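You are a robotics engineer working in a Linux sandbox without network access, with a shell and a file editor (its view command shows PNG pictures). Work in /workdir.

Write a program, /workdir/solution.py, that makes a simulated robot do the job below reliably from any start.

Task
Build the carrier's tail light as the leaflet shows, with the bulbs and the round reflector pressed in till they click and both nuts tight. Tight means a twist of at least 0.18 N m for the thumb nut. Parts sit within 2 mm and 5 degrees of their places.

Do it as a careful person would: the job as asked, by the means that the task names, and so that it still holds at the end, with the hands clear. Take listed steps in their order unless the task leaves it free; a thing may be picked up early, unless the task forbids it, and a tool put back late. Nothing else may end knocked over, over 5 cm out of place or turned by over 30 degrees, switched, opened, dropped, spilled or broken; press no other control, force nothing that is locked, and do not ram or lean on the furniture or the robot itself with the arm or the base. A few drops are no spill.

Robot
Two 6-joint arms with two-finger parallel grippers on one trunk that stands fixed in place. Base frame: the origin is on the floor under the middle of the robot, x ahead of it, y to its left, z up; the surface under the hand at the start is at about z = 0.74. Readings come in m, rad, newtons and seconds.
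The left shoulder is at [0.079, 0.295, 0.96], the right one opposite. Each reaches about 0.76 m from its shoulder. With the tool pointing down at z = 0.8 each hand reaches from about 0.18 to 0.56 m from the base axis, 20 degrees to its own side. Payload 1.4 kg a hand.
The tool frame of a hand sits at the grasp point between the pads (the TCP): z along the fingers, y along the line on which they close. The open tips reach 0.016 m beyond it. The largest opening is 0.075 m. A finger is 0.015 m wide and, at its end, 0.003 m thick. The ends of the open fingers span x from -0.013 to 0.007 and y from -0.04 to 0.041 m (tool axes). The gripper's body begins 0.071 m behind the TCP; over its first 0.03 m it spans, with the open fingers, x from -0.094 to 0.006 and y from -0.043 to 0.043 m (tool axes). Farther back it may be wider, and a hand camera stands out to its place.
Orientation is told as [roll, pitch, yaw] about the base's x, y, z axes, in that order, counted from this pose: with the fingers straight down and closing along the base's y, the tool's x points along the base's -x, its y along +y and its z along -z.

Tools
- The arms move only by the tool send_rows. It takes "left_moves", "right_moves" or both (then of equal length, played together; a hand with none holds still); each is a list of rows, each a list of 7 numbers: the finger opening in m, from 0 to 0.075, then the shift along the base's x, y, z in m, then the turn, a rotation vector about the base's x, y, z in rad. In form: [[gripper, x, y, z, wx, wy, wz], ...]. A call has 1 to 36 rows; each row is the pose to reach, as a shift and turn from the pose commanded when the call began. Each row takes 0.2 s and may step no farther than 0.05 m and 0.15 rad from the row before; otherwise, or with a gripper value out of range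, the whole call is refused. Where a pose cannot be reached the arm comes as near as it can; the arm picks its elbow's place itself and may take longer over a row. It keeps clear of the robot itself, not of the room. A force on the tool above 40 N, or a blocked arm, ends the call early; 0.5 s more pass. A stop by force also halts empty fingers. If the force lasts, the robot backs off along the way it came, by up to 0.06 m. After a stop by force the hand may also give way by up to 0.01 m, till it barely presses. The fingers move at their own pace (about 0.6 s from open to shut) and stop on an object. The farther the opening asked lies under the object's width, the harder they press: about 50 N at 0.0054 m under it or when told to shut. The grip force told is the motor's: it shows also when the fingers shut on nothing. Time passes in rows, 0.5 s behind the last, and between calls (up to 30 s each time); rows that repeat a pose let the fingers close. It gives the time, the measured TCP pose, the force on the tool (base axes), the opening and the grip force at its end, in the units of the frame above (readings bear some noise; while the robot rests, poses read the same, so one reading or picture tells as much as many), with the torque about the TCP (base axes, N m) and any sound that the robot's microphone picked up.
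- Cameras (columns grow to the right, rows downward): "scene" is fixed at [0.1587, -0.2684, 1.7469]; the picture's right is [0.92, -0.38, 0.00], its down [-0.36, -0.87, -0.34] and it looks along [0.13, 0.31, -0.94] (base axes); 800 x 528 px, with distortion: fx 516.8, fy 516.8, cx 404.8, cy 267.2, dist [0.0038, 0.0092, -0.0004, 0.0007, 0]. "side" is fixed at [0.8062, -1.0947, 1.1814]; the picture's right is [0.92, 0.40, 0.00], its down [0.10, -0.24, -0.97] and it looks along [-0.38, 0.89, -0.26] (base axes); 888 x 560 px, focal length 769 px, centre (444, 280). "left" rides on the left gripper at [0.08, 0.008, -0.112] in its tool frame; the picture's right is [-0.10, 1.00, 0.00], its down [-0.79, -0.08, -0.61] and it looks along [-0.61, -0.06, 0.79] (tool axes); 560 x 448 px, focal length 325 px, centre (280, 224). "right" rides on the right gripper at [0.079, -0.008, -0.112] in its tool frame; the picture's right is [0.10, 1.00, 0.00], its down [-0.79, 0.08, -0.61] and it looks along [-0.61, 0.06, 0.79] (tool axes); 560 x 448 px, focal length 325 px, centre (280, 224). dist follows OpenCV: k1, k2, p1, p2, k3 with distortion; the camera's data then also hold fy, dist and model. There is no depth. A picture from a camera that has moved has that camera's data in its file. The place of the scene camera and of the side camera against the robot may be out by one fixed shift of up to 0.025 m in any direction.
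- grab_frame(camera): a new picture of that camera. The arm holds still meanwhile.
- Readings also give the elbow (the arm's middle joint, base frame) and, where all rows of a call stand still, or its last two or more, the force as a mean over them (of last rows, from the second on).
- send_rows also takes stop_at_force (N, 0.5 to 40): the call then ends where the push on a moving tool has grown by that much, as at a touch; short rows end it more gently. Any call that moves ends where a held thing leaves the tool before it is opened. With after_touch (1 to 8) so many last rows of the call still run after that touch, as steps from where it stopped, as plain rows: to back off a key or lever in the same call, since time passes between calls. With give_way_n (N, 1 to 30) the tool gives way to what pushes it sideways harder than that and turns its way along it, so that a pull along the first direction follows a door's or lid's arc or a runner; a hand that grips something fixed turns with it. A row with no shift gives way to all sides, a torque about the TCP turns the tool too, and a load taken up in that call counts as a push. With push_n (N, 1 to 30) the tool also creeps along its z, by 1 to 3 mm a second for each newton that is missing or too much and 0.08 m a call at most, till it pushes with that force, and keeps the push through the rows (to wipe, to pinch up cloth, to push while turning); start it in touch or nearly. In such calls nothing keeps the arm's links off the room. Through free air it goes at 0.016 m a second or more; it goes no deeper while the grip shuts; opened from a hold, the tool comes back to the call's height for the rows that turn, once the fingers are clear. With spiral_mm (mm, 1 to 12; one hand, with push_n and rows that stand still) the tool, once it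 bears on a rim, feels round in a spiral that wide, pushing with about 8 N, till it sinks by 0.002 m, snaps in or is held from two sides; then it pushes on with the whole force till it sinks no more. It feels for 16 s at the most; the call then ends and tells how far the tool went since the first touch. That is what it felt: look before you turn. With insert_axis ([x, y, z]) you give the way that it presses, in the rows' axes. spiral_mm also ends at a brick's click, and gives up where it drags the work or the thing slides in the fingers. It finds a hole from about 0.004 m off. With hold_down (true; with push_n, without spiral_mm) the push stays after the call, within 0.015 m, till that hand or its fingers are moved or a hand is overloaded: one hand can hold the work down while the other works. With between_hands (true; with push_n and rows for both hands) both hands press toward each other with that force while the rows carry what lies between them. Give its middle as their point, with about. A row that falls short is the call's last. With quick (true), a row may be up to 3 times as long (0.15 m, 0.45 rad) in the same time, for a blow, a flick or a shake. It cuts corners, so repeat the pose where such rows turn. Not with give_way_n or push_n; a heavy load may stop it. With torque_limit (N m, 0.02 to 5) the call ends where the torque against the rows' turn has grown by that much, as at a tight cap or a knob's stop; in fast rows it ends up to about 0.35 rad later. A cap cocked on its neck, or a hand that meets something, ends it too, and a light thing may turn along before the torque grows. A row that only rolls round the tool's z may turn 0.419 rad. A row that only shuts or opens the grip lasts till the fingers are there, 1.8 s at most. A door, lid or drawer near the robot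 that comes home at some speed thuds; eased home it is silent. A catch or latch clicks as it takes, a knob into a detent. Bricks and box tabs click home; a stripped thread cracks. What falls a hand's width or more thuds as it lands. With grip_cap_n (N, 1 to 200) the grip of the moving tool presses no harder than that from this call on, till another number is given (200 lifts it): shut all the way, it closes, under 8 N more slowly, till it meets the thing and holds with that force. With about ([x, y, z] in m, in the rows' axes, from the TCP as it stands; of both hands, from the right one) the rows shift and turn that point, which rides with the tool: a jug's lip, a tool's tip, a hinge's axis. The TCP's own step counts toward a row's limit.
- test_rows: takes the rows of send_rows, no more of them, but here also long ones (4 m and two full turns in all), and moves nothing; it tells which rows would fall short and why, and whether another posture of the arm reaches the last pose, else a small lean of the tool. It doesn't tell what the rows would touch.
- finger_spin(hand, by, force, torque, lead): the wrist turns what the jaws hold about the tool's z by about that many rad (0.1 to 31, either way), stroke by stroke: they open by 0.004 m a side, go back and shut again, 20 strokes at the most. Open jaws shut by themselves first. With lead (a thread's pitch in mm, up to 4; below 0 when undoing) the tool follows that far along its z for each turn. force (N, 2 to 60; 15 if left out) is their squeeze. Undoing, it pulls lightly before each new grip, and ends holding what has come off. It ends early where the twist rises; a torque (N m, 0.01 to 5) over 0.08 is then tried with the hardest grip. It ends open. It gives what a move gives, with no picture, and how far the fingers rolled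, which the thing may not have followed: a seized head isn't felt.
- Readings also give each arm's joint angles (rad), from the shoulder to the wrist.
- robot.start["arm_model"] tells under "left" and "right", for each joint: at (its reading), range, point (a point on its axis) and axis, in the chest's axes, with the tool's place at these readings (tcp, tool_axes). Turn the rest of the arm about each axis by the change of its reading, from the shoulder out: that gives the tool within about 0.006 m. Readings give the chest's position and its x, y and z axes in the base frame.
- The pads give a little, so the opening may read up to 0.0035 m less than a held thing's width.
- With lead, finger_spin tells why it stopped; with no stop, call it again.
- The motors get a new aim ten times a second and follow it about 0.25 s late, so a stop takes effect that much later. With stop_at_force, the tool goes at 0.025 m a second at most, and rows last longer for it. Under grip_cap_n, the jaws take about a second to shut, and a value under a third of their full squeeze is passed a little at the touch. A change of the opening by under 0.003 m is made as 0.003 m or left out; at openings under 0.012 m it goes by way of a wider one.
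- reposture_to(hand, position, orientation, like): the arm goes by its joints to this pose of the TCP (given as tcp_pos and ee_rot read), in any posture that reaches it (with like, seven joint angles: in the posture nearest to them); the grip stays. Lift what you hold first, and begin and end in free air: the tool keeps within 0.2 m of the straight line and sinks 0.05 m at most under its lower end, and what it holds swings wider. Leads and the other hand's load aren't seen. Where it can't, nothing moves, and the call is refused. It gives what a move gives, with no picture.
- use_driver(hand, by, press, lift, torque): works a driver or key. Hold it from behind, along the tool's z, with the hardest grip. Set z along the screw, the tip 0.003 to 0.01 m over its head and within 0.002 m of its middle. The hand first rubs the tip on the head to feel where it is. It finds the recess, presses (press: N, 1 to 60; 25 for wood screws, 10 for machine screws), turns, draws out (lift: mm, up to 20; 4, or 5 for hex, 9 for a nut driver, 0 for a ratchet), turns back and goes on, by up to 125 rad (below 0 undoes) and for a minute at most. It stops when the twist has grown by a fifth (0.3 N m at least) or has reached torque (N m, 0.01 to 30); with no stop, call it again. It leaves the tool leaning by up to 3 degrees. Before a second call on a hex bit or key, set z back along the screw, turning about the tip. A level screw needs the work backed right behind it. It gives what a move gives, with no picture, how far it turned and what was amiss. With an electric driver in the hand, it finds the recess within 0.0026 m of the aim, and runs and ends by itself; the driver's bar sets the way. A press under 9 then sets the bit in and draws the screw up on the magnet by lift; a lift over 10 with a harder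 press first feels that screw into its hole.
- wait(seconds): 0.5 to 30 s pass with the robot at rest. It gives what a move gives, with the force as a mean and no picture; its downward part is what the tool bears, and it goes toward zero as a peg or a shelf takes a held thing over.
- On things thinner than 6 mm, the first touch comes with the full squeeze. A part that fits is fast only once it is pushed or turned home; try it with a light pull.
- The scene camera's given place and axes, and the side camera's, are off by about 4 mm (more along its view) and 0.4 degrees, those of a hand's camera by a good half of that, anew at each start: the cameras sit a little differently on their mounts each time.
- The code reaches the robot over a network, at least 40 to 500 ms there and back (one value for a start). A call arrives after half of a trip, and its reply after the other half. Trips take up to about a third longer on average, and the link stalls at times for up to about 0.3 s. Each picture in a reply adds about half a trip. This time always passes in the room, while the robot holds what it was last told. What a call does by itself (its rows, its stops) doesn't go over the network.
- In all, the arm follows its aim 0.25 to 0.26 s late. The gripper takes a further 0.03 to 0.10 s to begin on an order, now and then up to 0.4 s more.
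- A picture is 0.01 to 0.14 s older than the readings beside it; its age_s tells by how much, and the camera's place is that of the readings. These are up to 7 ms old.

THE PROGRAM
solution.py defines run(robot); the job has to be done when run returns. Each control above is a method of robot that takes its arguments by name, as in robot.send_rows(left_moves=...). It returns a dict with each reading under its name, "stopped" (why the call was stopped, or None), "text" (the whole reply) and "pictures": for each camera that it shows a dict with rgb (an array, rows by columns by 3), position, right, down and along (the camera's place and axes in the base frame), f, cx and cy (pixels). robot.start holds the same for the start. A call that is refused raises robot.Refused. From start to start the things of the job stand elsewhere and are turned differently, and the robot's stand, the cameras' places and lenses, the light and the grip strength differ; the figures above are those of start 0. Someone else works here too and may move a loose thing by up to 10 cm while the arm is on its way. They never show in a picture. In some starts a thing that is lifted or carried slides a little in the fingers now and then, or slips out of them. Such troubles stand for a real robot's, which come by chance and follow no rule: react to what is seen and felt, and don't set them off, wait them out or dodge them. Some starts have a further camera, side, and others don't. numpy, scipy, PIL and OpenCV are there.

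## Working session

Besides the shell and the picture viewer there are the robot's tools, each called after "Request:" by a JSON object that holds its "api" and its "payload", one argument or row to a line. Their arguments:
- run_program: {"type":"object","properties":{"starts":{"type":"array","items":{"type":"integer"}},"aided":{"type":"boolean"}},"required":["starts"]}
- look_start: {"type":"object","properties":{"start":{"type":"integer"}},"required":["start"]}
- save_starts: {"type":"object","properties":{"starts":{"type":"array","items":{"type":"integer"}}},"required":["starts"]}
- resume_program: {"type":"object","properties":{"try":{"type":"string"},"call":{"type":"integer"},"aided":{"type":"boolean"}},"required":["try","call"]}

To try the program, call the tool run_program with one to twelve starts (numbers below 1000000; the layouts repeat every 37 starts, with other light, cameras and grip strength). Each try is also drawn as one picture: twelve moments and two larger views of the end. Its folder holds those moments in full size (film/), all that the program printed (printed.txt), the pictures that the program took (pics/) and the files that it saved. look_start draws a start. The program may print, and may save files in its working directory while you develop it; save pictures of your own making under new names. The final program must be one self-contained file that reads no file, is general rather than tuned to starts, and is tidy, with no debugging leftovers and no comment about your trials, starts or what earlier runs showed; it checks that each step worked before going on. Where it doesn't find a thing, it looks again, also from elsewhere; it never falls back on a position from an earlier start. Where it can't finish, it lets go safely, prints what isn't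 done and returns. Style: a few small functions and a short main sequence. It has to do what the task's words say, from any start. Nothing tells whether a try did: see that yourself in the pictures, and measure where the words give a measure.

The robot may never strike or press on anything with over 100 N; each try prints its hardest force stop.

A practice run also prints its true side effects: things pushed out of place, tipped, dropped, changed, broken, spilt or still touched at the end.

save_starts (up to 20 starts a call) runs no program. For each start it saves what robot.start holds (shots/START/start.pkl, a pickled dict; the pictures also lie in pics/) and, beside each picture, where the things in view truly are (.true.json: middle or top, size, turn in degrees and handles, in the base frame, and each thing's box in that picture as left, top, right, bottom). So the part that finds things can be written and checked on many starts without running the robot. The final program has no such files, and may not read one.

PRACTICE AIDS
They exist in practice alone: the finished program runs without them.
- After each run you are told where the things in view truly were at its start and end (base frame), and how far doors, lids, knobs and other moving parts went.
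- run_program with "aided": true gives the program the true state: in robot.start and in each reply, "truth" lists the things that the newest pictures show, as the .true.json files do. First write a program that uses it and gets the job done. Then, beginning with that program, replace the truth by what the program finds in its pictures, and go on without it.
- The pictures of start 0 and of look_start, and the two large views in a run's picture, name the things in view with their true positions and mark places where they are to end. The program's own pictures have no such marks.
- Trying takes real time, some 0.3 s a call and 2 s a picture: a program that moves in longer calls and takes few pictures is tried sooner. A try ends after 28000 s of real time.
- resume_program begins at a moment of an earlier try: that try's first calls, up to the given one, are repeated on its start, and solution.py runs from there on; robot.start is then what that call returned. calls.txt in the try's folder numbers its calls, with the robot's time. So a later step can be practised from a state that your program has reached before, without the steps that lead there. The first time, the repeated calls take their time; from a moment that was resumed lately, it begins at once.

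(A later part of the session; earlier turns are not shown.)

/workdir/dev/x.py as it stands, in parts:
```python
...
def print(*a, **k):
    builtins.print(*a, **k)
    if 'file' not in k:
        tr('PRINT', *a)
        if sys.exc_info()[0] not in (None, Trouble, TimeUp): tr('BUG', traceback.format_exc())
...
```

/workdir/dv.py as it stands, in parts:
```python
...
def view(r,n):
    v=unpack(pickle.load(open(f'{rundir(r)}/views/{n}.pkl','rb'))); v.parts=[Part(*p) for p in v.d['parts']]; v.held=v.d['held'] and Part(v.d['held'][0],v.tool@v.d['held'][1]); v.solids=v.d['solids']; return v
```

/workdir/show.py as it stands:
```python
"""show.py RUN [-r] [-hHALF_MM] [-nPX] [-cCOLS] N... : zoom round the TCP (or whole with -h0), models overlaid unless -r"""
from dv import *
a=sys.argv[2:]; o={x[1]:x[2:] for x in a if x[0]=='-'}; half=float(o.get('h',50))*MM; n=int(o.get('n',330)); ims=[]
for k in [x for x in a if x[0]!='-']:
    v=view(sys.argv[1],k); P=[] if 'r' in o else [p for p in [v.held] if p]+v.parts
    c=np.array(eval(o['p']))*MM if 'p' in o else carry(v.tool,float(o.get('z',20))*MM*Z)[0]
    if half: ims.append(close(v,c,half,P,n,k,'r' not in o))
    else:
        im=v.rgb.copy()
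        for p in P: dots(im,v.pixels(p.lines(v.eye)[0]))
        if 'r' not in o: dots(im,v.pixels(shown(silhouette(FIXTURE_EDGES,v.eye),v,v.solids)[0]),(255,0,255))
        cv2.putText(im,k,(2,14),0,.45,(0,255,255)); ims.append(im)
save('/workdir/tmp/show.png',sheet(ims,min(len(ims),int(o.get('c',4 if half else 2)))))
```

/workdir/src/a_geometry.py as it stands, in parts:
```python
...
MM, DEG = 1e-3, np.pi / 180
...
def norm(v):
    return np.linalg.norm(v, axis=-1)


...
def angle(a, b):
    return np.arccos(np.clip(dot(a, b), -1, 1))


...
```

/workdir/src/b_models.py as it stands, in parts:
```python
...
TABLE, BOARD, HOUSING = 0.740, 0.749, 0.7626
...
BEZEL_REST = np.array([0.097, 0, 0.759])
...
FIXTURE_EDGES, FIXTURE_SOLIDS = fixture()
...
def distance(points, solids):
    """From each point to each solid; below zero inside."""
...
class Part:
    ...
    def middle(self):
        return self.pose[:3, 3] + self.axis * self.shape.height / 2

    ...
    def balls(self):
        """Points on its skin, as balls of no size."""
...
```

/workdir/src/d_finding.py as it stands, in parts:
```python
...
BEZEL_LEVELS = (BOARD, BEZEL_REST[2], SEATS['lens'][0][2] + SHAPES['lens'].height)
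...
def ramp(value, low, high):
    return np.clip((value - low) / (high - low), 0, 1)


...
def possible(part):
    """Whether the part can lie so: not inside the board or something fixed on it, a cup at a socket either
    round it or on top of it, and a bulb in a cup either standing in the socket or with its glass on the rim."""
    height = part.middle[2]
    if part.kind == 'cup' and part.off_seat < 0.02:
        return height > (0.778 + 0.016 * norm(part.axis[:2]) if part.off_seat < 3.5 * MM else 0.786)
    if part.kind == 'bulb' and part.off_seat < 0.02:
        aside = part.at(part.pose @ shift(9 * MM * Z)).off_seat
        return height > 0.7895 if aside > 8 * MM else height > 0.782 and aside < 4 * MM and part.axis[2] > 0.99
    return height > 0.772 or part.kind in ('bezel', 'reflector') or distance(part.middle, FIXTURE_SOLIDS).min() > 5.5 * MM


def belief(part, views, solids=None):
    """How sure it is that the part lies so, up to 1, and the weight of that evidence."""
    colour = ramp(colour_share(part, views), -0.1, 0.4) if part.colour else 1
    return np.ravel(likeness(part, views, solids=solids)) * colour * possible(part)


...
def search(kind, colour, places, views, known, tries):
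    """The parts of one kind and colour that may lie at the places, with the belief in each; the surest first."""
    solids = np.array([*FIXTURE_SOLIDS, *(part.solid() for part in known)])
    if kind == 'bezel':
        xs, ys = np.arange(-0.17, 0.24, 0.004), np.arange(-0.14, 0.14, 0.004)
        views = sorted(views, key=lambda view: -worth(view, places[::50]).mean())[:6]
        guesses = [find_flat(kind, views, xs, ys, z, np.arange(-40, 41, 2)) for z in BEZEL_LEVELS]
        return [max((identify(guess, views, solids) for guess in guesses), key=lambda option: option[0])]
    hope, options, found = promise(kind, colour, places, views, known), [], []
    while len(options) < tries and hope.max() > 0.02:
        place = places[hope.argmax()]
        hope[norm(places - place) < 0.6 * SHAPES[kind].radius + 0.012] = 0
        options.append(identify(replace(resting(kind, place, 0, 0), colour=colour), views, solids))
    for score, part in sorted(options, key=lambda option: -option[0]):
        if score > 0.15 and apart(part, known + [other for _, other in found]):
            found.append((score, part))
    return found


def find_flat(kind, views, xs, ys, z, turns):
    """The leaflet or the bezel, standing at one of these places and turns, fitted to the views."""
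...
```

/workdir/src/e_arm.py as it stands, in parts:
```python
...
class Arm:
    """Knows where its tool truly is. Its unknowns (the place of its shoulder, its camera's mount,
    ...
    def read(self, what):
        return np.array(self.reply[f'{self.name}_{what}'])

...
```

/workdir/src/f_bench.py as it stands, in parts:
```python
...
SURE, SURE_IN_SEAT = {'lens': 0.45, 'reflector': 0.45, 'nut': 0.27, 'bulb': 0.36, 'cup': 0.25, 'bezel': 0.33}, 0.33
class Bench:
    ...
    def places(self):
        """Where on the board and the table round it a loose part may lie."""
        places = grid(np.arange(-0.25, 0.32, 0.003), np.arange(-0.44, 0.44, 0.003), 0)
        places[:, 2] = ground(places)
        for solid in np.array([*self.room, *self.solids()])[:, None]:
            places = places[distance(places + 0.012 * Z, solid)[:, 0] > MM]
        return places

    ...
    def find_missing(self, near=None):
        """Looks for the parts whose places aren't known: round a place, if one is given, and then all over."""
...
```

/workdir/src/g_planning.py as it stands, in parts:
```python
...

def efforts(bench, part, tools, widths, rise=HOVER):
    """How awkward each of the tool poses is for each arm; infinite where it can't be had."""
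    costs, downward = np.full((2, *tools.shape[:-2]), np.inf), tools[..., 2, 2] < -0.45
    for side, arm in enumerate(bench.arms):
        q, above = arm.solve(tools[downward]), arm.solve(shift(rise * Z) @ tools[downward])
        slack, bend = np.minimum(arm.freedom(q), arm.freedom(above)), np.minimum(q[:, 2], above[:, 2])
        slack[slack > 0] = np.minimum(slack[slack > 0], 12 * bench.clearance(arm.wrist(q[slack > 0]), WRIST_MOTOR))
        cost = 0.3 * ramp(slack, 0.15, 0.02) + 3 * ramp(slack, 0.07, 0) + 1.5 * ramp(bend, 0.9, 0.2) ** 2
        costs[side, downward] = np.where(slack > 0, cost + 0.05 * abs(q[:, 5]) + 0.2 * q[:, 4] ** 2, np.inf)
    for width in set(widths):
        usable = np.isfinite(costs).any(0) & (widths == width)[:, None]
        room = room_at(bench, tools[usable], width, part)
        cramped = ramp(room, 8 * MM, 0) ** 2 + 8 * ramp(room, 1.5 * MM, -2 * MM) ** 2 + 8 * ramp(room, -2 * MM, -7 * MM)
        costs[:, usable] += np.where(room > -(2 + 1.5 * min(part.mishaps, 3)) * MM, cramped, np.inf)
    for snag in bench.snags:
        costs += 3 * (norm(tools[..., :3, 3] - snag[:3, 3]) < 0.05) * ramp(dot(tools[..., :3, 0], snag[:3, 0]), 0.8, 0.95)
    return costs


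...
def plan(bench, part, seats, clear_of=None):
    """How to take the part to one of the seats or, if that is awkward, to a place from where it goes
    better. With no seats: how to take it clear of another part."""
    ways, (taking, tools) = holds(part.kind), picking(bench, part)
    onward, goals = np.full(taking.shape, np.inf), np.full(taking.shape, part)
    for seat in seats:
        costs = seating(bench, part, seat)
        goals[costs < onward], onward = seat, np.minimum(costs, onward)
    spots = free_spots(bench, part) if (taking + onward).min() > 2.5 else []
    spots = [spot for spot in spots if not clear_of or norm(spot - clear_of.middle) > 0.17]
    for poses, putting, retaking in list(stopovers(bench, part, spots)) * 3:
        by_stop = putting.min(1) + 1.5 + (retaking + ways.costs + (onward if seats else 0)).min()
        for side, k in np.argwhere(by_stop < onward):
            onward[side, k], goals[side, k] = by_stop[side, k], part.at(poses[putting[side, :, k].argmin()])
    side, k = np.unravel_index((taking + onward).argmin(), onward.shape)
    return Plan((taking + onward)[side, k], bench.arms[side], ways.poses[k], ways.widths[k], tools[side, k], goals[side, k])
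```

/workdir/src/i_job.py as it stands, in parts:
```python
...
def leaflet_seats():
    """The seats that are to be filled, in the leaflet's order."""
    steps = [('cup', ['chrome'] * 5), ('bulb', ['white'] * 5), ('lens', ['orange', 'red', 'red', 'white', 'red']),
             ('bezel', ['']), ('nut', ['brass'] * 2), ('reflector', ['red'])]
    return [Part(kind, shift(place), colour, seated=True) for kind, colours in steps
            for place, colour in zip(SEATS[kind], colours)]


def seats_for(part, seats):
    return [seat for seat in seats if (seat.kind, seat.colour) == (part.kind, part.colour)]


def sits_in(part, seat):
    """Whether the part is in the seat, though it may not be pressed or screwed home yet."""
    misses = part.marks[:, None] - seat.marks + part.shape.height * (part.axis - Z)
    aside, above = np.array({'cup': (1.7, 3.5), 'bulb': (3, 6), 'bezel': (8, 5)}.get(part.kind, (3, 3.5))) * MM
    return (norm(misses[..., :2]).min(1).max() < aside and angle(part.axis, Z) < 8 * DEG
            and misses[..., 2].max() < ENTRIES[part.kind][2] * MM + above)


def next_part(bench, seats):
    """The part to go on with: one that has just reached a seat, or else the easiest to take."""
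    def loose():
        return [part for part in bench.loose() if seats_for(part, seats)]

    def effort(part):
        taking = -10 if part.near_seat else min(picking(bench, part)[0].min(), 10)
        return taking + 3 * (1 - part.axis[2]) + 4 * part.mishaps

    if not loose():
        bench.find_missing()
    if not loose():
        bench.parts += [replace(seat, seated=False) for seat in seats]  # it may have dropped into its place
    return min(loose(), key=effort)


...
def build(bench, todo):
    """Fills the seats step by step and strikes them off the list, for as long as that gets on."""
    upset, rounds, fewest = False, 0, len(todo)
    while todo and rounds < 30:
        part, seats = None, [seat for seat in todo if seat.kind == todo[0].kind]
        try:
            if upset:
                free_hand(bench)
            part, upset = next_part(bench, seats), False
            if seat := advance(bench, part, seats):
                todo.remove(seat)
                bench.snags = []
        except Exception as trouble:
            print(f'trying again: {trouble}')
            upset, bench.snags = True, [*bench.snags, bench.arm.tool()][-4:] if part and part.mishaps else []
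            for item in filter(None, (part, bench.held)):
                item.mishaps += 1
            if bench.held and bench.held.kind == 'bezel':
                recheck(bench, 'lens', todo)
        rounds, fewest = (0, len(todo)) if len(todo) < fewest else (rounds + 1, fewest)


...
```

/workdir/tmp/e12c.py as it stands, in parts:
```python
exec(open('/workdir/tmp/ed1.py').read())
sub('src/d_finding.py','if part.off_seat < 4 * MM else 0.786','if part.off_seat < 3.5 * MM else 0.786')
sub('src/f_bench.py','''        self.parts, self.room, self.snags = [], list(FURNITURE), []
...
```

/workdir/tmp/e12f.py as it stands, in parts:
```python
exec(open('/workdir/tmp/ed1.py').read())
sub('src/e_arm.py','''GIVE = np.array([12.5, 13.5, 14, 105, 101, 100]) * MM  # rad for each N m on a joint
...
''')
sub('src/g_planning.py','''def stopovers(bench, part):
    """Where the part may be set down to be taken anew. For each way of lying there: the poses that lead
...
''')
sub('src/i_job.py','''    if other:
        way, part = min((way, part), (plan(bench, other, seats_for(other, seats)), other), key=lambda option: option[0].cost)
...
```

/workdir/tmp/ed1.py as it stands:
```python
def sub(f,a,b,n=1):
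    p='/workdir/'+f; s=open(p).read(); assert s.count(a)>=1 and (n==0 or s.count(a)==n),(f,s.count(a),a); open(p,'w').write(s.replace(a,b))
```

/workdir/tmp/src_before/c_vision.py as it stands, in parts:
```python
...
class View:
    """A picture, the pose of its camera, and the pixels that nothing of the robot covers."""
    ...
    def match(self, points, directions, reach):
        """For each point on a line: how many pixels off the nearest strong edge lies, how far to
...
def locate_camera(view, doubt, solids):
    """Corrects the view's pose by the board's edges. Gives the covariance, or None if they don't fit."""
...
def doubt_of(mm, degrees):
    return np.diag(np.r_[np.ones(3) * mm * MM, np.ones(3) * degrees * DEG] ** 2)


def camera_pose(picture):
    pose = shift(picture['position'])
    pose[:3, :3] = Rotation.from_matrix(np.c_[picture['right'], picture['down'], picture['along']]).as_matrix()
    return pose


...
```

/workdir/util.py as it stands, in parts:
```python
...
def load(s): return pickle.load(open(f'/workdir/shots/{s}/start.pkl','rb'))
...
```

```bash
cd /workdir; for d in runs/0{32,36,39,41,43,45}_*; do awk -v n=$(basename $d) '/^PLAN/{p=$0} /^   in hand/{h=$0} /CHECKPOINT/{h=""} /left the tool/ && /^ #/ && h!="" {print n, substr(p,1,60), "|", substr(h,12,45), "|", $0; s=1} s==1 && /^FIND \[/{print "      ", $0} s==1 && /^FOUND/{print "      ", $0; s=0}' $d/trace.txt | sed 's/the held thing left.*//' | cut -c1-260; done; grep -c thud runs/0{32,36,39,41,43,45}_*/trace.txt | grep -v ':0'
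```

```text
032_start18 PLAN nut[63.1 -251.0 748.6] ax(-0.3 0.4) brass -> nut[0.0 -1 | nut[-2.6 0.3 24.2] ax(1.5 -0.6) moved [0.2 0. |  #1072 1566s send_r r n4 [-65.8 84.2 19.3]  tcp[375.0 -202.7 830.6] F[-1.2  0.2 -0.1] T0.00 w0.4/0 stopped in row 4 (right hand): 
       FIND [4.6 -171.0 814.2]
       FOUND nut[103.3 -212.0 760.7] missing []
039_start74 PLAN bezel[97.0 -0.1 759.5] ax(0.2 0.0)  -> bezel[0.0 0.0 76 | bezel[-1.6 -0.1 14.3] ax(-9.6 0.6) moved [-0. |  #1168 1470s send_r l n8 [-101.5 -0.2 27.3]  tcp[429.4 10.5 874.3] F[ 0.8 -1.4  0.2] T0.03 w0.0/38 stopped in row 4 (left hand): 
       FIND [55.9 -3.5 861.6]
       FOUND bezel[92.4 -0.5 763.4] missing []
041_start57 PLAN nut[249.8 -285.7 738.9] ax(0.5 0.0) brass -> nut[-110.0 | nut[6.9 0.2 23.4] ax(-39.8 0.6) moved [0.0 0. |  #1531 2688s send_r r n23 [-377.2 377.0 -16.4]  tcp[615.3 -184.6 915.4] F[-0.1 -0.1 -0.7] T-0.01 w0.0/24 stopped in row 5 (right hand): 
       FIND [197.8 -254.7 889.9]
       FOUND nut[193.9 -349.5 753.4] missing []
043_start132 PLAN bezel[97.0 0.2 759.2] ax(0.3 0.0)  -> bezel[0.0 0.0 766 | bezel[-3.4 0.1 17.6] ax(20.1 -0.2) moved [-0. |  #1277 1692s send_r l n10 [-101.7 0.0 25.7]  tcp[574.1 121.0 818.7] F[ 0.  -0.6 -0.4] T0.01 w0.0/43 stopped in row 1 (left hand): 
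       FIND [101.1 -1.1 801.8]
       FOUND bezel[97.2 0.9 763.3] missing []
045_start157 PLAN lens[-144.0 -181.8 749.0] ax(0.2 -0.2) red -> lens[-90. | lens[5.9 -0.5 44.6] ax(-10.4 0.8) moved [0.3  |  #740 1066s send_r r n13 [53.1 245.0 -23.3]  tcp[331.2 -180.1 878.6] F[2.9 2.1 0.4] T-0.06 w0.0/8 stopped in row 5 (right hand): 
       FIND [-90.2 -89.5 859.1]
       FOUND lens[-129.8 -196.1 772.1] missing []
045_start167 PLAN nut[-165.0 -8.2 761.7] ax(29.4 60.6) brass -> nut[-110. | nut[11.0 0.1 20.8] ax(-56.0 -0.3) moved [0.1  |  #1403 1870s send_r l n22 [33.0 80.8 -39.1]  tcp[320.8 -6.2 823.6] F[-1.   0.5 -0.4] T-0.01 w0.0/0 heard: thud | stopped in row 4 (left 
       FIND [-161.1 6.3 816.3]
       FOUND missing [('nut', 'brass')]
runs/045_start167/trace.txt:1
```

```bash
cd /workdir; ./py show.py 045_start167 -r -h0 -c3 1402 1411 1413 1417
```

```text
(no output)
```

View /workdir/tmp/show.png

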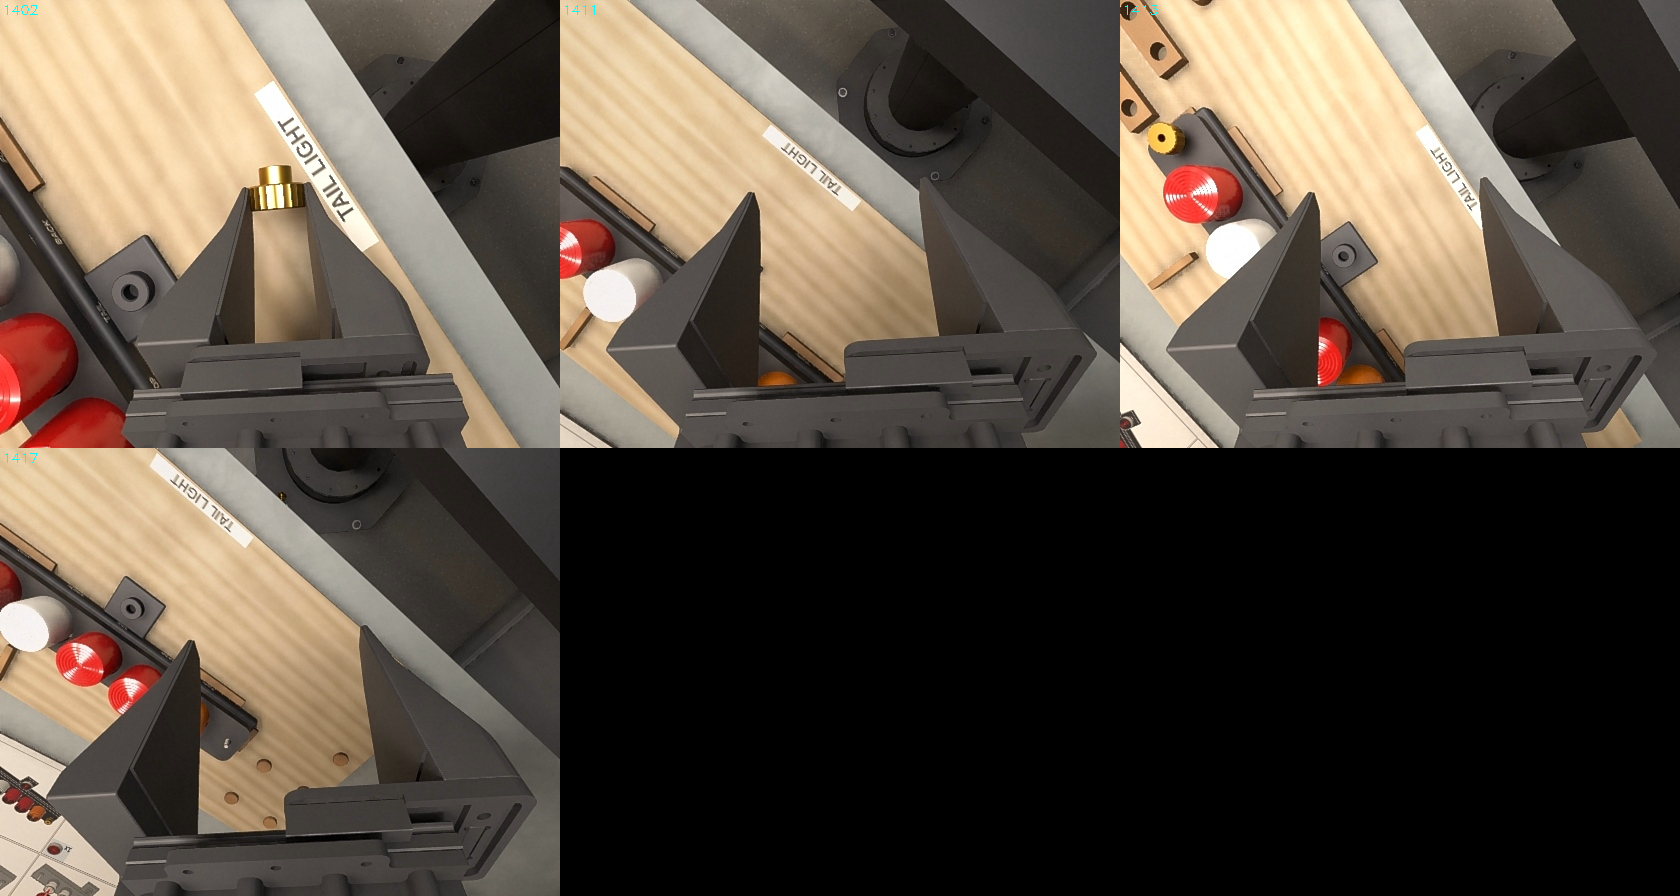

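```bash
cd /workdir; cat > tmp/e13a.py <<'E'
exec(open('/workdir/tmp/ed1.py').read())
sub('src/g_planning.py',"""        by_stop = putting.min(1) + 1.5 + (retaking + ways.costs + (onward if seats else 0)).min()
""","""        near_edge = ramp(poses[0, 0, 3], -0.11, -0.16)  # of the table, off which a round part may roll
        by_stop = putting.min(1) + 1.5 + near_edge + (retaking + ways.costs + (onward if seats else 0)).min()
""")
sub('src/i_job.py',"""def sits_in(part, seat):""","""def loose_for(bench, seats):
    return [part for part in bench.loose() if seats_for(part, seats)]


def sits_in(part, seat):""")
sub('src/i_job.py',"""    def loose():
        return [part for part in bench.loose() if seats_for(part, seats)]

    def effort""","""    def effort""")
sub('src/i_job.py',"""    if not loose():
        bench.find_missing()
    if not loose():
""","""    if not loose_for(bench, seats):
        bench.find_missing()
    if not loose_for(bench, seats):
""")
sub('src/i_job.py',"return min(loose(), key=effort)","return min(loose_for(bench, seats), key=effort)")
sub('src/i_job.py',"""        rounds, fewest = (0, len(todo)) if len(todo) < fewest else (rounds + 1, fewest)
""","""        rounds += 1 if bench.held or loose_for(bench, seats) else 5  # a search in vain counts for more
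        if len(todo) < fewest:
            rounds, fewest = 0, len(todo)
""")
E
./py tmp/e13a.py; sed -n '/^def build/,/^def withdraw/p' src/i_job.py; cat dv.py | head -60; sed -n '/def open_bench/,/^def [a-z]/p;/def checkpoint/,/^def [a-z]/p' dev/log.py
```

```text
def build(bench, todo):
    """Fills the seats step by step and strikes them off the list, for as long as that gets on."""
    upset, rounds, fewest = False, 0, len(todo)
    while todo and rounds < 30:
        part, seats = None, [seat for seat in todo if seat.kind == todo[0].kind]
        try:
            if upset:
                free_hand(bench)
            part, upset = next_part(bench, seats), False
            if seat := advance(bench, part, seats):
                todo.remove(seat)
                bench.snags = []
        except Exception as trouble:
            print(f'trying again: {trouble}')
            upset, bench.snags = True, [*bench.snags, bench.arm.tool()][-4:] if part and part.mishaps else []
            for item in filter(None, (part, bench.held)):
                item.mishaps += 1
            if bench.held and bench.held.kind == 'bezel':
                recheck(bench, 'lens', todo)
        rounds += 1 if bench.held or loose_for(bench, seats) else 5  # a search in vain counts for more
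        if len(todo) < fewest:
            rounds, fewest = 0, len(todo)


def withdraw(bench):
"""offline helpers for logs written by dev/log.py"""
import sys,glob,pickle,time; sys.path[:0]=['/workdir/src']
from util import save,truth,load
from util import grid as sheet
import importlib,os
for f in sorted(glob.glob('/workdir/src/[a-z]_*.py')): globals().update(vars(importlib.import_module(os.path.basename(f)[:-3])))
__name__='dv'
np.set_printoptions(precision=1,suppress=True,linewidth=200)
def unpack(d):
    v=View(dict(rgb=cv2.imdecode(d['png'],1),f=d['f'],cx=d['centre'][0]+.5,cy=d['centre'][1]+.5),d['pose']); v.open=cv2.imdecode(d['open'],0); v.d=d; v.tool=d['tool']; v.located=d['located']; return v
def log(run): return pickle.load(open(f'/workdir/runs/{run}/log.pkl','rb'))
def dots(im,uv,c=(0,255,0),r=1.):
    for u in uv:
        if abs(u).max()<1e4: cv2.circle(im,tuple((u*8).round().astype(int)),int(8*r),c,-1,cv2.LINE_AA,3)
    return im
def close(v,c,half,parts=(),n=240,label='',fix=False):
    m=v.pixels(c); sc=n/(2*half*v.f/norm(v.eye-c)); A=np.array([[sc,0,n/2-sc*m[0]],[0,sc,n/2-sc*m[1]]]); im=cv2.warpAffine(v.rgb,A,(n,n),flags=cv2.INTER_CUBIC)
    if fix: dots(im,v.pixels(shown(silhouette(FIXTURE_EDGES,v.eye),v,FIXTURE_SOLIDS)[0])@A[:,:2].T+A[:,2],(255,0,255),1.2)
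    for p,col in zip(parts,[(0,255,0),(0,200,255),(255,255,0)]*9): dots(im,v.pixels(p.lines(v.eye)[0])@A[:,:2].T+A[:,2],col,1.2)
    cv2.putText(im,str(label),(2,14),0,.45,(0,255,255)); return im
RUNS={0:'006_start0',**{s:f'007_start{s}' for s in (1,6,13,19,20,26,27,29,33,34,36)}}
def survey_views(s):
    D=log(RUNS[s])['views']; bad={19:(5,6,7),6:(15,)}.get(s,())
    return [unpack(d) for k,d in enumerate(D) if d['located'] and k not in (0,9)+bad]
def true_parts(s):
    T=truth(s%37); o=np.array([t['centre'] for t in T if t['name']=='lens bezel'][0])*[1,1,0]-[.097,0,0]
    return [dict(t,kind=t['name'].split()[-1],at=np.array(t['centre'])-o) for t in T]
def mosaic(V,z=.757,res=.001):
    xs=np.arange(.33,-.27,-res); ys=np.arange(.45,-.45,-res)
    P=np.stack(np.meshgrid(xs,ys,[z],indexing='ij'),-1)[:,:,0]
    best=np.full(P.shape[:2],-9.); M=np.zeros(P.shape,np.uint8)
    for v in V:
        uv=v.pixels(P).astype(np.float32); ok=v.sample(v.open,uv)>0
        sc=np.where(ok,unit(v.eye-P)[...,2],-9); im=cv2.remap(v.rgb,uv,None,cv2.INTER_LINEAR)
        M[sc>best]=im[sc>best]; best=np.maximum(best,sc)
    return M
def close_cases(starts=(37,38,50,56,66,71,73)):
    for s in starts:
        L=log(f'008_start{s}'); T=true_parts(s); P=[Part(*p) for p in L['parts']]
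        for kind,colour,mid,nums in L['pairs']:
            V=[unpack(L['views'][k]) for k in nums]
            if len(V)<2: continue
            t=min([t for t in T if t['kind']==kind] or [None],key=lambda t:t and norm(t['at']-mid))
            colour=colour or {'cup':'chrome','bulb':'white'}[kind]
            yield s,kind,colour,mid,V,np.array([*FIXTURE_SOLIDS,*[p.solid() for p in P if norm(p.middle-mid)>.001]]),t
def rundir(r): return sorted(glob.glob(f'/workdir/runs/{int(r):03d}_*'))[0] if str(r).isdigit() else sorted(glob.glob(f'/workdir/runs/*{r}'))[-1]
def view(r,n):
    v=unpack(pickle.load(open(f'{rundir(r)}/views/{n}.pkl','rb'))); v.parts=[Part(*p) for p in v.d['parts']]; v.held=v.d['held'] and Part(v.d['held'][0],v.tool@v.d['held'][1]); v.solids=v.d['solids']; return v
def checkpoint(bench, label='', **extra):
    Keep(open('ck/%d.pkl' % CALLS[0], 'wb')).dump((CALLS[0], plain(bench), dict(extra, origin=ORIGIN[0]))); tr('CHECKPOINT', CALLS[0], label, 'cpu %.0f' % time.process_time())
def plain(b):
def open_bench(robot, resume=None):
    robot = Counted(robot)
    if not resume:
        ORIGIN[0] = next((np.array(t['centre']) * [1, 1, 0] - [.097, 0, 0] for t in robot.start.get('truth', []) if t['name'] == 'lens bezel'), np.zeros(3))
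        robot.bench = Bench(robot); return robot.bench
    CALLS[0], d, extra = pickle.load(open(resume, 'rb'))
    b = robot.bench = Bench.__new__(Bench); b.robot = robot; b.arms = []
    for a in d['arms']:
        arm = Arm.__new__(Arm); vars(arm).update(a, robot=robot); b.arms.append(arm); arm.aim = a.get('aim', a['q'] + a.get('lag', 0))
    b.arm = None if d['arm'] is None else b.arms[d['arm']]
    b.held = d['held'] and Part(*d['held']); b.parts = [Part(*p) for p in d['parts']]; b.room = d['room']; b.grasp = d.get('grasp') and Plan(0, b.arm, None, *d['grasp'], None); b.snags = []; b.demand = dict(SURE); b.extra = extra; ORIGIN[0] = extra.get('origin', np.array([.373, .02, 0]))
    return b
def true_near(b, point, kind=''):
```

```bash
cd /workdir; grep -h '^PLAN' runs/04[135]_*/trace.txt | sed 's/.*-> //' | awk -F'[][ ]' '$2<-115 {print $1}' | sort | uniq -c; grep -h '^PLAN' runs/04[135]_*/trace.txt | wc -l; ls tmp/*.py | tail -30 | tr '\n' ' '; grep -l 'ck/' tmp/*.py | tail -5
```

```text
      2 bezel
     46 bulb
      2 cup
      6 nut
869
tmp/q3.py tmp/q4.py tmp/q5.py tmp/q6.py tmp/q7.py tmp/q8.py tmp/q9.py tmp/r1.py tmp/r2.py tmp/r3.py tmp/r4.py tmp/r5.py tmp/rc.py tmp/rc2.py tmp/rc3.py tmp/replay.py tmp/rp.py tmp/rp2.py tmp/s1.py tmp/s2.py tmp/s3.py tmp/solution_keep.py tmp/tk.py tmp/tk2.py tmp/u1.py tmp/u2.py tmp/u3.py tmp/u4.py tmp/u5.py tmp/unused.py tmp/r3.py
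tmp/rp.py
tmp/solution_keep.py
tmp/tk.py
tmp/u5.py
```

```bash
cd /workdir; cat tmp/u5.py | head -30; cat tmp/rp.py | head -20
```

```text
from dv import *
np.set_printoptions(precision=1)
class U(pickle.Unpickler):
    def persistent_load(s,p): return None
for d in sorted(glob.glob('runs/026*')):
    f=sorted(glob.glob(d+'/ck/*.pkl'),key=lambda f:int(os.path.basename(f)[:-4]))[3]
    n,b,ex=U(open(f,'rb')).load()
    for a in b['arms']:
        print(d[-1],a['name'],'base+err - true',(a['base'][:3,3]+a['errors'][:3]+ex['origin'])*1e3,'yaw',np.arctan2(a['base'][1,0],a['base'][0,0])*1e3+a['errors'][5]*1e3, a['reply'].get('chest position'), 'joint diff',(np.array(a['reply'][a['name']+'_joint angles'])).round(3).tolist(),a['q'].round(3).tolist())
# replay the calibration filter on a run's logged pictures
from dv import *
import resource
class Fake:
    def __init__(s): s.start=load(0)
    def grab_frame(s,camera): return dict(pictures={camera:s.pic})
def replay(run,upto=10**6,names='lr'):
    INFL=int(run[:3])>30; R=Fake(); b=Bench(R); ck=min(glob.glob(rundir(run)+'/ck/*.pkl'),key=lambda f:int(os.path.basename(f)[:-4])); C=pickle.load(open(ck,'rb'))[1]
    for a,e in zip(b.arms,C['arms']): a.base,a.mount=e['base'],e['mount']
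    ev=[(int(w[0]),0,int(w[1]),np.array(w[-6:],float)) for w in map(str.split,open(rundir(run)+'/lags.txt'))]
    ev+=[(int(os.path.basename(f)[:-4]),1,0,0) for f in glob.glob(rundir(run)+'/views/*.pkl')]
    def goto(a,q,w=.075):
        T=links(q,a.side)[6]; r=Rotation.from_matrix((T@inverse(DOWN))[:3,:3]).as_euler('xyz')
        a.note({a.name+'_tcp_pos':T[:3,3],a.name+'_ee_rot':r,a.name+'_grip_width':w,'text':''})
    for n,k,side,q in sorted(ev,key=lambda e:e[:2]):
        if n>upto: break
        if not k: goto(b.arms[side<0],q); continue
        d=pickle.load(open(f'{rundir(run)}/views/{n}.pkl','rb')); a=b.arms[d['arm']=='right']
        if a.name[0] not in names: continue
        goto(a,d['q'],d['width']); R.pic=dict(rgb=cv2.imdecode(d['png'],1),f=d['f'],cx=d['centre'][0]+.5,cy=d['centre'][1]+.5)
```

```bash
cd /workdir; cat > tmp/e13b.py <<'E'
from dv import *
import re, g_planning as G
def bench_at(f):
    n,d,ex=pickle.load(open(f,'rb')); b=Bench.__new__(Bench); b.arms=[]
    for a in d['arms']:
        arm=Arm.__new__(Arm); vars(arm).update(a); b.arms.append(arm)
    b.arm=None if d['arm'] is None else b.arms[d['arm']]; b.held=None; b.parts=[Part(*p) for p in d['parts']]; b.room=d['room']; b.snags=[]; b.demand=dict(SURE); return b
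if 1:
  _r=G.ramp
  for d in sorted(glob.glob('runs/045_*')):
    ck=None
    for l in open(d+'/trace.txt'):
        if l.startswith('CHECKPOINT'): ck=l.split()[1]
        m=re.match(r'PLAN (\w+)\[([^]]*)\].*-> \w+\[([^]]*)\]',l)
        if m and float(m[3].split()[0])<-115:
            b=bench_at(f'{d}/ck/{ck}.pkl'); at=np.array(m[2].split(),float)*MM
            p=min([p for p in b.loose() if p.kind==m[1]],key=lambda p:norm(p.pose[:3,3]-at))
            seats=[s for s in leaflet_seats() if (s.kind,s.colour)==(p.kind,p.colour) and not any(q.seated and q.kind==s.kind and norm(q.middle-s.middle)<.01 for q in b.parts)]
            out=[]
            for r in (lambda v,lo,hi: 0 if lo==-0.11 else _r(v,lo,hi), _r):
                G.ramp=r; w=G.plan(b,p,seats); out.append('%s %s seat=%d cost %.1f'%(w.arm.name[0],(w.goal.middle[:2]*1e3).round(),w.goal.seated,w.cost))
            print(d[-3:],ck,p.kind,(p.middle*1e3).round(),*out,sep=' | ',flush=True)
E
timeout 560 ./py tmp/e13b.py
```

```text
154 | 657 | bulb | [ 110. -281.  759.] | r [-160.  -50.] seat=0 cost 8.4 | r [-100.   90.] seat=0 cost 8.8
154 | 768 | bulb | [ 169. -309.  750.] | r [-160.  -50.] seat=0 cost 13.1 | r [-160.  -50.] seat=0 cost 13.8
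154 | 1175 | bezel | [ 97.   0. 764.] | l [-140.   90.] seat=0 cost 10.0 | l [-140.   90.] seat=0 cost 10.6
161 | 838 | bulb | [ 186. -267.  750.] | r [-110.  120.] seat=0 cost 7.3 | r [-110.  120.] seat=0 cost 7.5
161 | 1473 | nut | [ 146. -274.  751.] | r [-160.    0.] seat=0 cost 4.4 | r [-110.  -80.] seat=0 cost 4.5
167 | 191 | cup | [218. 270. 751.] | l [-160. -110.] seat=0 cost 2.2 | l [ -90. -170.] seat=0 cost 2.2
167 | 409 | bulb | [-136. -278.  759.] | r [-160. -290.] seat=0 cost 4.9 | r [ -90. -170.] seat=0 cost 5.7
167 | 517 | bulb | [-112.  -49.  759.] | r [-160. -290.] seat=0 cost 3.9 | r [-110.  -80.] seat=0 cost 3.9
167 | 738 | bulb | [ 161. -109.  750.] | r [-160. -290.] seat=0 cost 8.6 | r [ -90. -170.] seat=0 cost 8.7
167 | 1347 | nut | [ 153. -277.  753.] | r [-160.    0.] seat=0 cost 4.8 | r [-110.  -80.] seat=0 cost 4.8
174 | 883 | bulb | [-130.  -30.  760.] | l [-120.  270.] seat=0 cost 4.7 | l [-100.  100.] seat=0 cost 4.7
174 | 1275 | bezel | [ 97.   0. 764.] | l [-140.   90.] seat=0 cost 8.7 | l [-140.   90.] seat=0 cost 9.3
174 | 1397 | nut | [  92. -292.  759.] | r [-160.    0.] seat=0 cost 2.2 | r [-110.   80.] seat=0 cost 2.2
176 | 356 | bulb | [-182.  -99.  767.] | l [  0. 112.] seat=1 cost 1.7 | l [  0. 112.] seat=1 cost 1.7
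179 | 384 | bulb | [  87. -274.  759.] | r [-160. -190.] seat=0 cost 5.8 | r [-90. -70.] seat=0 cost 5.9
181 | 450 | bulb | [-189. -237.  758.] | l [-140.  300.] seat=0 cost 3.4 | l [-80. 230.] seat=0 cost 3.6
181 | 554 | bulb | [ 134. -309.  760.] | r [-140.  300.] seat=0 cost 3.6 | r [-80. 230.] seat=0 cost 3.7
```

```bash
cd /workdir; cat > tmp/e13c.py <<'E'
from dv import *
exec(open('tmp/e13b.py').read().split('if 1:')[0].split('\n',1)[1])
for d in sorted(glob.glob('runs/04[135]_*'))[int(sys.argv[1])::2]:
    ck=min(int(os.path.basename(f)[:-4]) for f in glob.glob(d+'/ck/*.pkl'))
    ns=sorted(int(os.path.basename(f)[:-4]) for f in glob.glob(d+'/views/*.pkl')); ns=[n for n in ns if n<ck][:18]
    ns=[n for k,n in enumerate(ns) if k not in (0,9)]
    V=[v for v in (view(os.path.basename(d),n) for n in ns) if v.located]
    b=bench_at(f'{d}/ck/{ck}.pkl'); b.parts=[]; t=time.process_time()
    (s,p),=search('bezel','',b.places(),V,[],7)
    print(d[-12:],len(V),'score %.2f'%s,(p.pose[:3,3]-BEZEL_REST)*1e3,'tilt %.1f yaw %.1f'%(angle(p.axis,Z)/DEG,np.arctan2(*p.pose[1::-1,0])/DEG),'cpu %.0f'%(time.process_time()-t),flush=True)
E
(timeout 560 ./py tmp/e13c.py 0 > tmp/o0.txt 2>&1 &  timeout 560 ./py tmp/e13c.py 1 > tmp/o1.txt 2>&1; wait); sort tmp/o0.txt tmp/o1.txt
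```

```text
/041_start49 16 score 0.64 [-0.4  0.   0.6] tilt 0.2 yaw 0.0 cpu 24
/041_start51 16 score 0.62 [ 0.1 -0.   0. ] tilt 0.4 yaw -0.0 cpu 25
/041_start52 16 score 0.63 [-0.1  0.1 -0.1] tilt 0.2 yaw 0.0 cpu 26
/041_start57 16 score 0.64 [-0.1  0.2  0.1] tilt 0.3 yaw -0.1 cpu 25
/041_start64 16 score 0.70 [-0.2  0.  -0. ] tilt 0.1 yaw 0.1 cpu 26
/041_start77 16 score 0.70 [-0.1  0.1 -0. ] tilt 0.2 yaw 0.1 cpu 24
/041_start78 16 score 0.68 [ 0.1  0.2 -0.5] tilt 0.3 yaw -0.1 cpu 25
041_start103 16 score 0.66 [-0.2  0.1  0. ] tilt 0.1 yaw -0.0 cpu 25
041_start104 16 score 0.64 [-0.1  0.1 -0.1] tilt 0.2 yaw 0.1 cpu 26
041_start108 16 score 0.74 [-0.2 -0.  -0.1] tilt 0.1 yaw 0.0 cpu 24
043_start122 14 score 0.62 [-0.   0.1  0.1] tilt 0.1 yaw 0.0 cpu 25
043_start127 16 score 0.61 [ 0.1  0.1 -0.3] tilt 0.0 yaw 0.0 cpu 25
043_start128 16 score 0.69 [-0.2 -0.1 -0.1] tilt 0.0 yaw 0.0 cpu 25
043_start129 16 score 0.64 [-0.2  0.1  0.2] tilt 0.1 yaw 0.1 cpu 27
043_start132 16 score 0.59 [-0.  -0.  -0.5] tilt 0.5 yaw -0.0 cpu 24
043_start133 16 score 0.70 [-0.1  0.1  0.2] tilt 0.2 yaw -0.0 cpu 26
043_start134 16 score 0.60 [-0.1 -0.  -0.3] tilt 0.4 yaw -0.1 cpu 25
043_start135 16 score 0.69 [-0.1 -0.1  0.3] tilt 0.5 yaw 0.1 cpu 27
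043_start136 16 score 0.35 [-101.    -0.2    2.7] tilt 37.1 yaw 0.1 cpu 26
043_start145 16 score 0.69 [-0.1  0.1 -0.1] tilt 0.2 yaw 0.1 cpu 26
045_start154 15 score 0.64 [-0.1  0.1  0. ] tilt 0.1 yaw 0.1 cpu 27
045_start157 15 score 0.62 [-0.1  0.1  0.1] tilt 0.2 yaw 0.0 cpu 27
045_start161 16 score 0.31 [-100.8    0.8    0.3] tilt 29.4 yaw -0.0 cpu 26
045_start167 16 score 0.74 [-0.2  0.1  0.2] tilt 0.2 yaw 0.0 cpu 25
045_start174 16 score 0.66 [ 0.   0.2 -0.4] tilt 0.1 yaw -0.1 cpu 24
045_start176 15 score 0.61 [-0.1  0.1 -0.4] tilt 0.1 yaw -0.1 cpu 24
045_start179 16 score 0.85 [-92.7  -3.3 -10.2] tilt 0.3 yaw 0.0 cpu 25
045_start180 15 score 0.59 [-0.   0.2 -0.2] tilt 0.2 yaw 0.1 cpu 24
045_start181 15 score 0.66 [-0.1  0.1  0.2] tilt 0.1 yaw -0.0 cpu 23
045_start183 16 score 0.61 [ 0.   0.1 -0.2] tilt 0.4 yaw -0.1 cpu 24
```

```bash
cd /workdir; cat > tmp/e13d.py <<'E'
exec(open('/workdir/tmp/ed1.py').read())
sub('src/d_finding.py',"""    height = part.middle[2]
    if part.kind == 'cup'""","""    height = part.middle[2]
    if part.kind == 'bezel':
        return distance(part.balls()[:, :3], FIXTURE_SOLIDS[FIXTURE_SOLIDS[:, 2] > 0.03]).min() > -4 * MM
    if part.kind == 'cup'""")
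sub('src/d_finding.py',"""part.kind in ('bezel', 'reflector') or distance""","""part.kind == 'reflector' or distance""")
sub('src/d_finding.py',"""        guesses = [find_flat(kind, views, xs, ys, z, np.arange(-40, 41, 2)) for z in BEZEL_LEVELS]
""","""        guesses = [find_flat(kind, views, xs[(z > HOUSING) | (abs(xs) > 0.04)], ys, z, np.arange(-40, 41, 2))
                   for z in BEZEL_LEVELS]
""")
E
./py tmp/e13d.py; ./py -c "
from dv import *
print(FIXTURE_SOLIDS[FIXTURE_SOLIDS[:, 2] > 0.03]*1e3)"
sed -i "s#runs/04\[135\]_\*#'+sys.argv[2]+'#" tmp/e13c.py; grep glob tmp/e13c.py | head -1
(timeout 540 ./py tmp/e13c.py 0 'runs/04[135]_*' > tmp/o0.txt 2>&1 &  timeout 540 ./py tmp/e13c.py 1 'runs/04[135]_*' > tmp/o1.txt 2>&1; wait); sort -k4 tmp/o0.txt tmp/o1.txt | cut -c1-75 | awk '{print}' | sed -n '1,6p;$p'; cat tmp/o0.txt tmp/o1.txt | grep -c '\[ *-\?0\.'; grep 'start136\|start161\|start179' tmp/o?.txt
```

```text
[[-28.1   0.  164.2 329.2   0.    0.  749.    0. ]
 [  0.    0.   33.  186.    0.    0.  762.6   0. ]]
for d in sorted(glob.glob(''+sys.argv[2]+''))[int(sys.argv[1])::2]:
043_start136 16 score 0.57 [-0.1  0.   0.1] tilt 0.3 yaw -0.0 cpu 24
045_start161 16 score 0.58 [ 0.   0.1 -0.2] tilt 0.1 yaw 0.1 cpu 23
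045_start180 15 score 0.59 [-0.   0.2 -0.2] tilt 0.2 yaw 0.1 cpu 21
043_start132 16 score 0.59 [-0.  -0.  -0.5] tilt 0.5 yaw -0.0 cpu 22
043_start134 16 score 0.60 [-0.1 -0.  -0.3] tilt 0.4 yaw -0.1 cpu 22
045_start183 16 score 0.61 [ 0.   0.1 -0.2] tilt 0.4 yaw -0.1 cpu 21
041_start108 16 score 0.74 [-0.2 -0.  -0.1] tilt 0.1 yaw 0.0 cpu 21
30
tmp/o0.txt:043_start136 16 score 0.57 [-0.1  0.   0.1] tilt 0.3 yaw -0.0 cpu 24
tmp/o0.txt:045_start161 16 score 0.58 [ 0.   0.1 -0.2] tilt 0.1 yaw 0.1 cpu 23
tmp/o0.txt:045_start179 16 score 0.62 [-0.   0.1 -0.3] tilt 0.2 yaw 0.0 cpu 22
```

```bash
cd /workdir; grep -n BEZEL_REST src/*.py dev/*.py | cut -c1-150; ls runs/045_start167/pics | head -8; ls runs/045_start167/pics | grep -c scene; du -sh runs; df -h /workdir | tail -1; cat runs/045_start167/pics/001_scene.json 2>/dev/null | head -c 900
```

```text
src/b_models.py:19:BEZEL_REST = np.array([0.097, 0, 0.759])
src/b_models.py:73:    rails = [(0.0685, 0.1245, y - 0.0035, y + 0.0035, BEZEL_REST[2]) for y in (0.085, -0.085)]
src/d_finding.py:9:BEZEL_LEVELS = (BOARD, BEZEL_REST[2], SEATS['lens'][0][2] + SHAPES['lens'].height)
src/f_bench.py:30:        self.parts = [Part('bezel', shift(BEZEL_REST))]
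000_left.json
000_left.png
000_right.json
000_right.png
000_scene.json
000_scene.png
000_side.json
000_side.png
4
9.2G	runs
/dev/vda        252G   11G   71G  14% /
```

```bash
cd /workdir; ls runs/045_start167/pics | grep scene; cat runs/045_start167/pics/$(ls runs/045_start167/pics | grep 'scene.json' | tail -1) | tr -d ' \n' | head -c 900; echo; sed -n 1,40p util.py | cut -c1-220
```

```text
000_scene.json
000_scene.png
003_scene.json
003_scene.png
{"position":[0.6774,0.0886,2.1572],"right":[-0.345,0.9386,0.0],"down":[0.9227,0.3391,-0.1832],"along":[-0.172,-0.0632,-0.9831],"f":708.2,"cx":404.8,"cy":267.2,"fy":708.3,"dist":[0.0038,0.0092,-0.0004,0.0007,0],"model":"radial","age_s":0.049}
import pickle,json,cv2,numpy as np
def load(s): return pickle.load(open(f'/workdir/shots/{s}/start.pkl','rb'))
def truth(s):
    out={}
    import glob
    for f in glob.glob(f'/workdir/shots/{s}/pics/*.true.json'):
        for t in json.load(open(f))['things']:
            out[(t['name'],tuple(t['centre']))]=t
    return list(out.values())
def save(n,rgb): cv2.imwrite(n,np.ascontiguousarray(rgb[...,::-1]))
def grid(ims,nc):
    h=max(i.shape[0] for i in ims); w=max(i.shape[1] for i in ims)
    nr=(len(ims)+nc-1)//nc
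    G=np.zeros((nr*h,nc*w,3),np.uint8)
    for k,i in enumerate(ims):
        if i.ndim==2: i=np.dstack([i]*3)
        G[k//nc*h:k//nc*h+i.shape[0],k%nc*w:k%nc*w+i.shape[1]]=i
    return G
def proj(p,P):
    P=np.asarray(P,float); d=P-np.asarray(p['position'])
    x=d@np.asarray(p['right']); y=d@np.asarray(p['down']); z=d@np.asarray(p['along'])
    x=x/z; y=y/z
    if 'dist' in p:
        k1,k2,p1,p2,k3=p['dist']; r2=x*x+y*y; g=1+k1*r2+k2*r2*r2+k3*r2**3
        x,y=x*g+2*p1*x*y+p2*(r2+2*x*x), y*g+p1*(r2+2*y*y)+2*p2*x*y
    return np.stack([p['f']*x+p['cx'],p.get('fy',p['f'])*y+p['cy']],-1)
def ortho(p,x0,x1,y0,y1,z,res):
    X,Y=np.meshgrid(np.arange(x1,x0,-res),np.arange(y1,y0,-res),indexing='ij')
    uv=proj(p,np.stack([X,Y,0*X+z],-1)).astype(np.float32)
    return cv2.remap(p['rgb'],uv[...,0],uv[...,1],cv2.INTER_CUBIC)
```

```bash
cd /workdir; cat > tmp/e13e.py <<'E'
from dv import *
import json
for d in sorted(glob.glob('runs/0[34][1235679]_*'))[int(sys.argv[1])::2]:
    fs=sorted(glob.glob(d+'/pics/*_scene.json'))
    if len(fs)<2 or not glob.glob(d+'/ck/*.pkl') or int(d[5:8]) not in (32,36,39,41,43,45): continue
    scene=json.load(open(fs[1])); scene['rgb']=cv2.imread(fs[1][:-4]+'png')[...,::-1].copy()
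    ck=min(glob.glob(d+'/ck/*.pkl'),key=lambda f:int(os.path.basename(f)[:-4])); base=pickle.load(open(ck,'rb'))[1]['arms'][0]['base']
    v=View(scene,base@camera_pose(scene)); ok=locate_camera(v,doubt_of(5,.5),FIXTURE_SOLIDS) is not None; t=time.process_time()
    p=find_flat('bezel',[v],np.arange(0.05,0.24,0.004),np.arange(-0.14,0.14,0.004),0.759,np.arange(-20,21,2))
    e=(p.pose[:3,3]-[.097,0,.759])*1e3
    print('%.1f'%norm(e),d[-12:],ok,e,'tilt %.1f yaw %.1f'%(angle(p.axis,Z)/DEG,np.arctan2(*p.pose[1::-1,0])/DEG),'belief %.2f'%belief(p,[v],FIXTURE_SOLIDS)[0],'cpu %.0f'%(time.process_time()-t),flush=True)
E
(timeout 540 ./py tmp/e13e.py 0 > tmp/o0.txt 2>&1 &  timeout 540 ./py tmp/e13e.py 1 > tmp/o1.txt 2>&1; wait); cat tmp/o0.txt tmp/o1.txt | wc -l;  sort -n tmp/o0.txt tmp/o1.txt | sed -n '1,2p;30p'; sort -n tmp/o0.txt tmp/o1.txt | tail -8; cat tmp/o?.txt | grep -o 'belief [0-9.]*' | sort | sed -n '1,3p;$p'
```

```text
50
0.1 045_start161 True [-0.   0.   0.1] tilt 0.0 yaw 0.0 belief 0.69 cpu 0
0.2 /036_start31 True [ 0.2 -0.   0. ] tilt 0.0 yaw -0.0 belief 0.78 cpu 0
0.4 045_start183 True [-0.2  0.3  0.1] tilt 0.0 yaw 0.0 belief 0.84 cpu 0
0.5 045_start174 True [0.5 0.  0.1] tilt 0.0 yaw 0.1 belief 0.77 cpu 0
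0.6 /036_start19 True [-0.2  0.5  0.1] tilt 0.0 yaw -0.1 belief 0.85 cpu 0
0.6 /039_start76 True [-0.6  0.1 -0. ] tilt 0.0 yaw 0.0 belief 0.75 cpu 0
0.6 043_start145 True [ 0.4  0.5 -0. ] tilt 0.0 yaw -0.0 belief 0.70 cpu 0
0.6 045_start179 True [ 0.5 -0.1  0. ] tilt 0.0 yaw -0.0 belief 0.77 cpu 0
0.7 /036_start33 True [-0.7  0.3  0. ] tilt 0.0 yaw -0.0 belief 0.85 cpu 0
0.8 043_start128 True [-0.8  0.   0. ] tilt 0.0 yaw -0.0 belief 0.83 cpu 0
1.4 /039_start81 True [-1.4  0.3  0. ] tilt 0.0 yaw 0.1 belief 0.80 cpu 0
belief 0.65
belief 0.69
belief 0.70
belief 0.89
```

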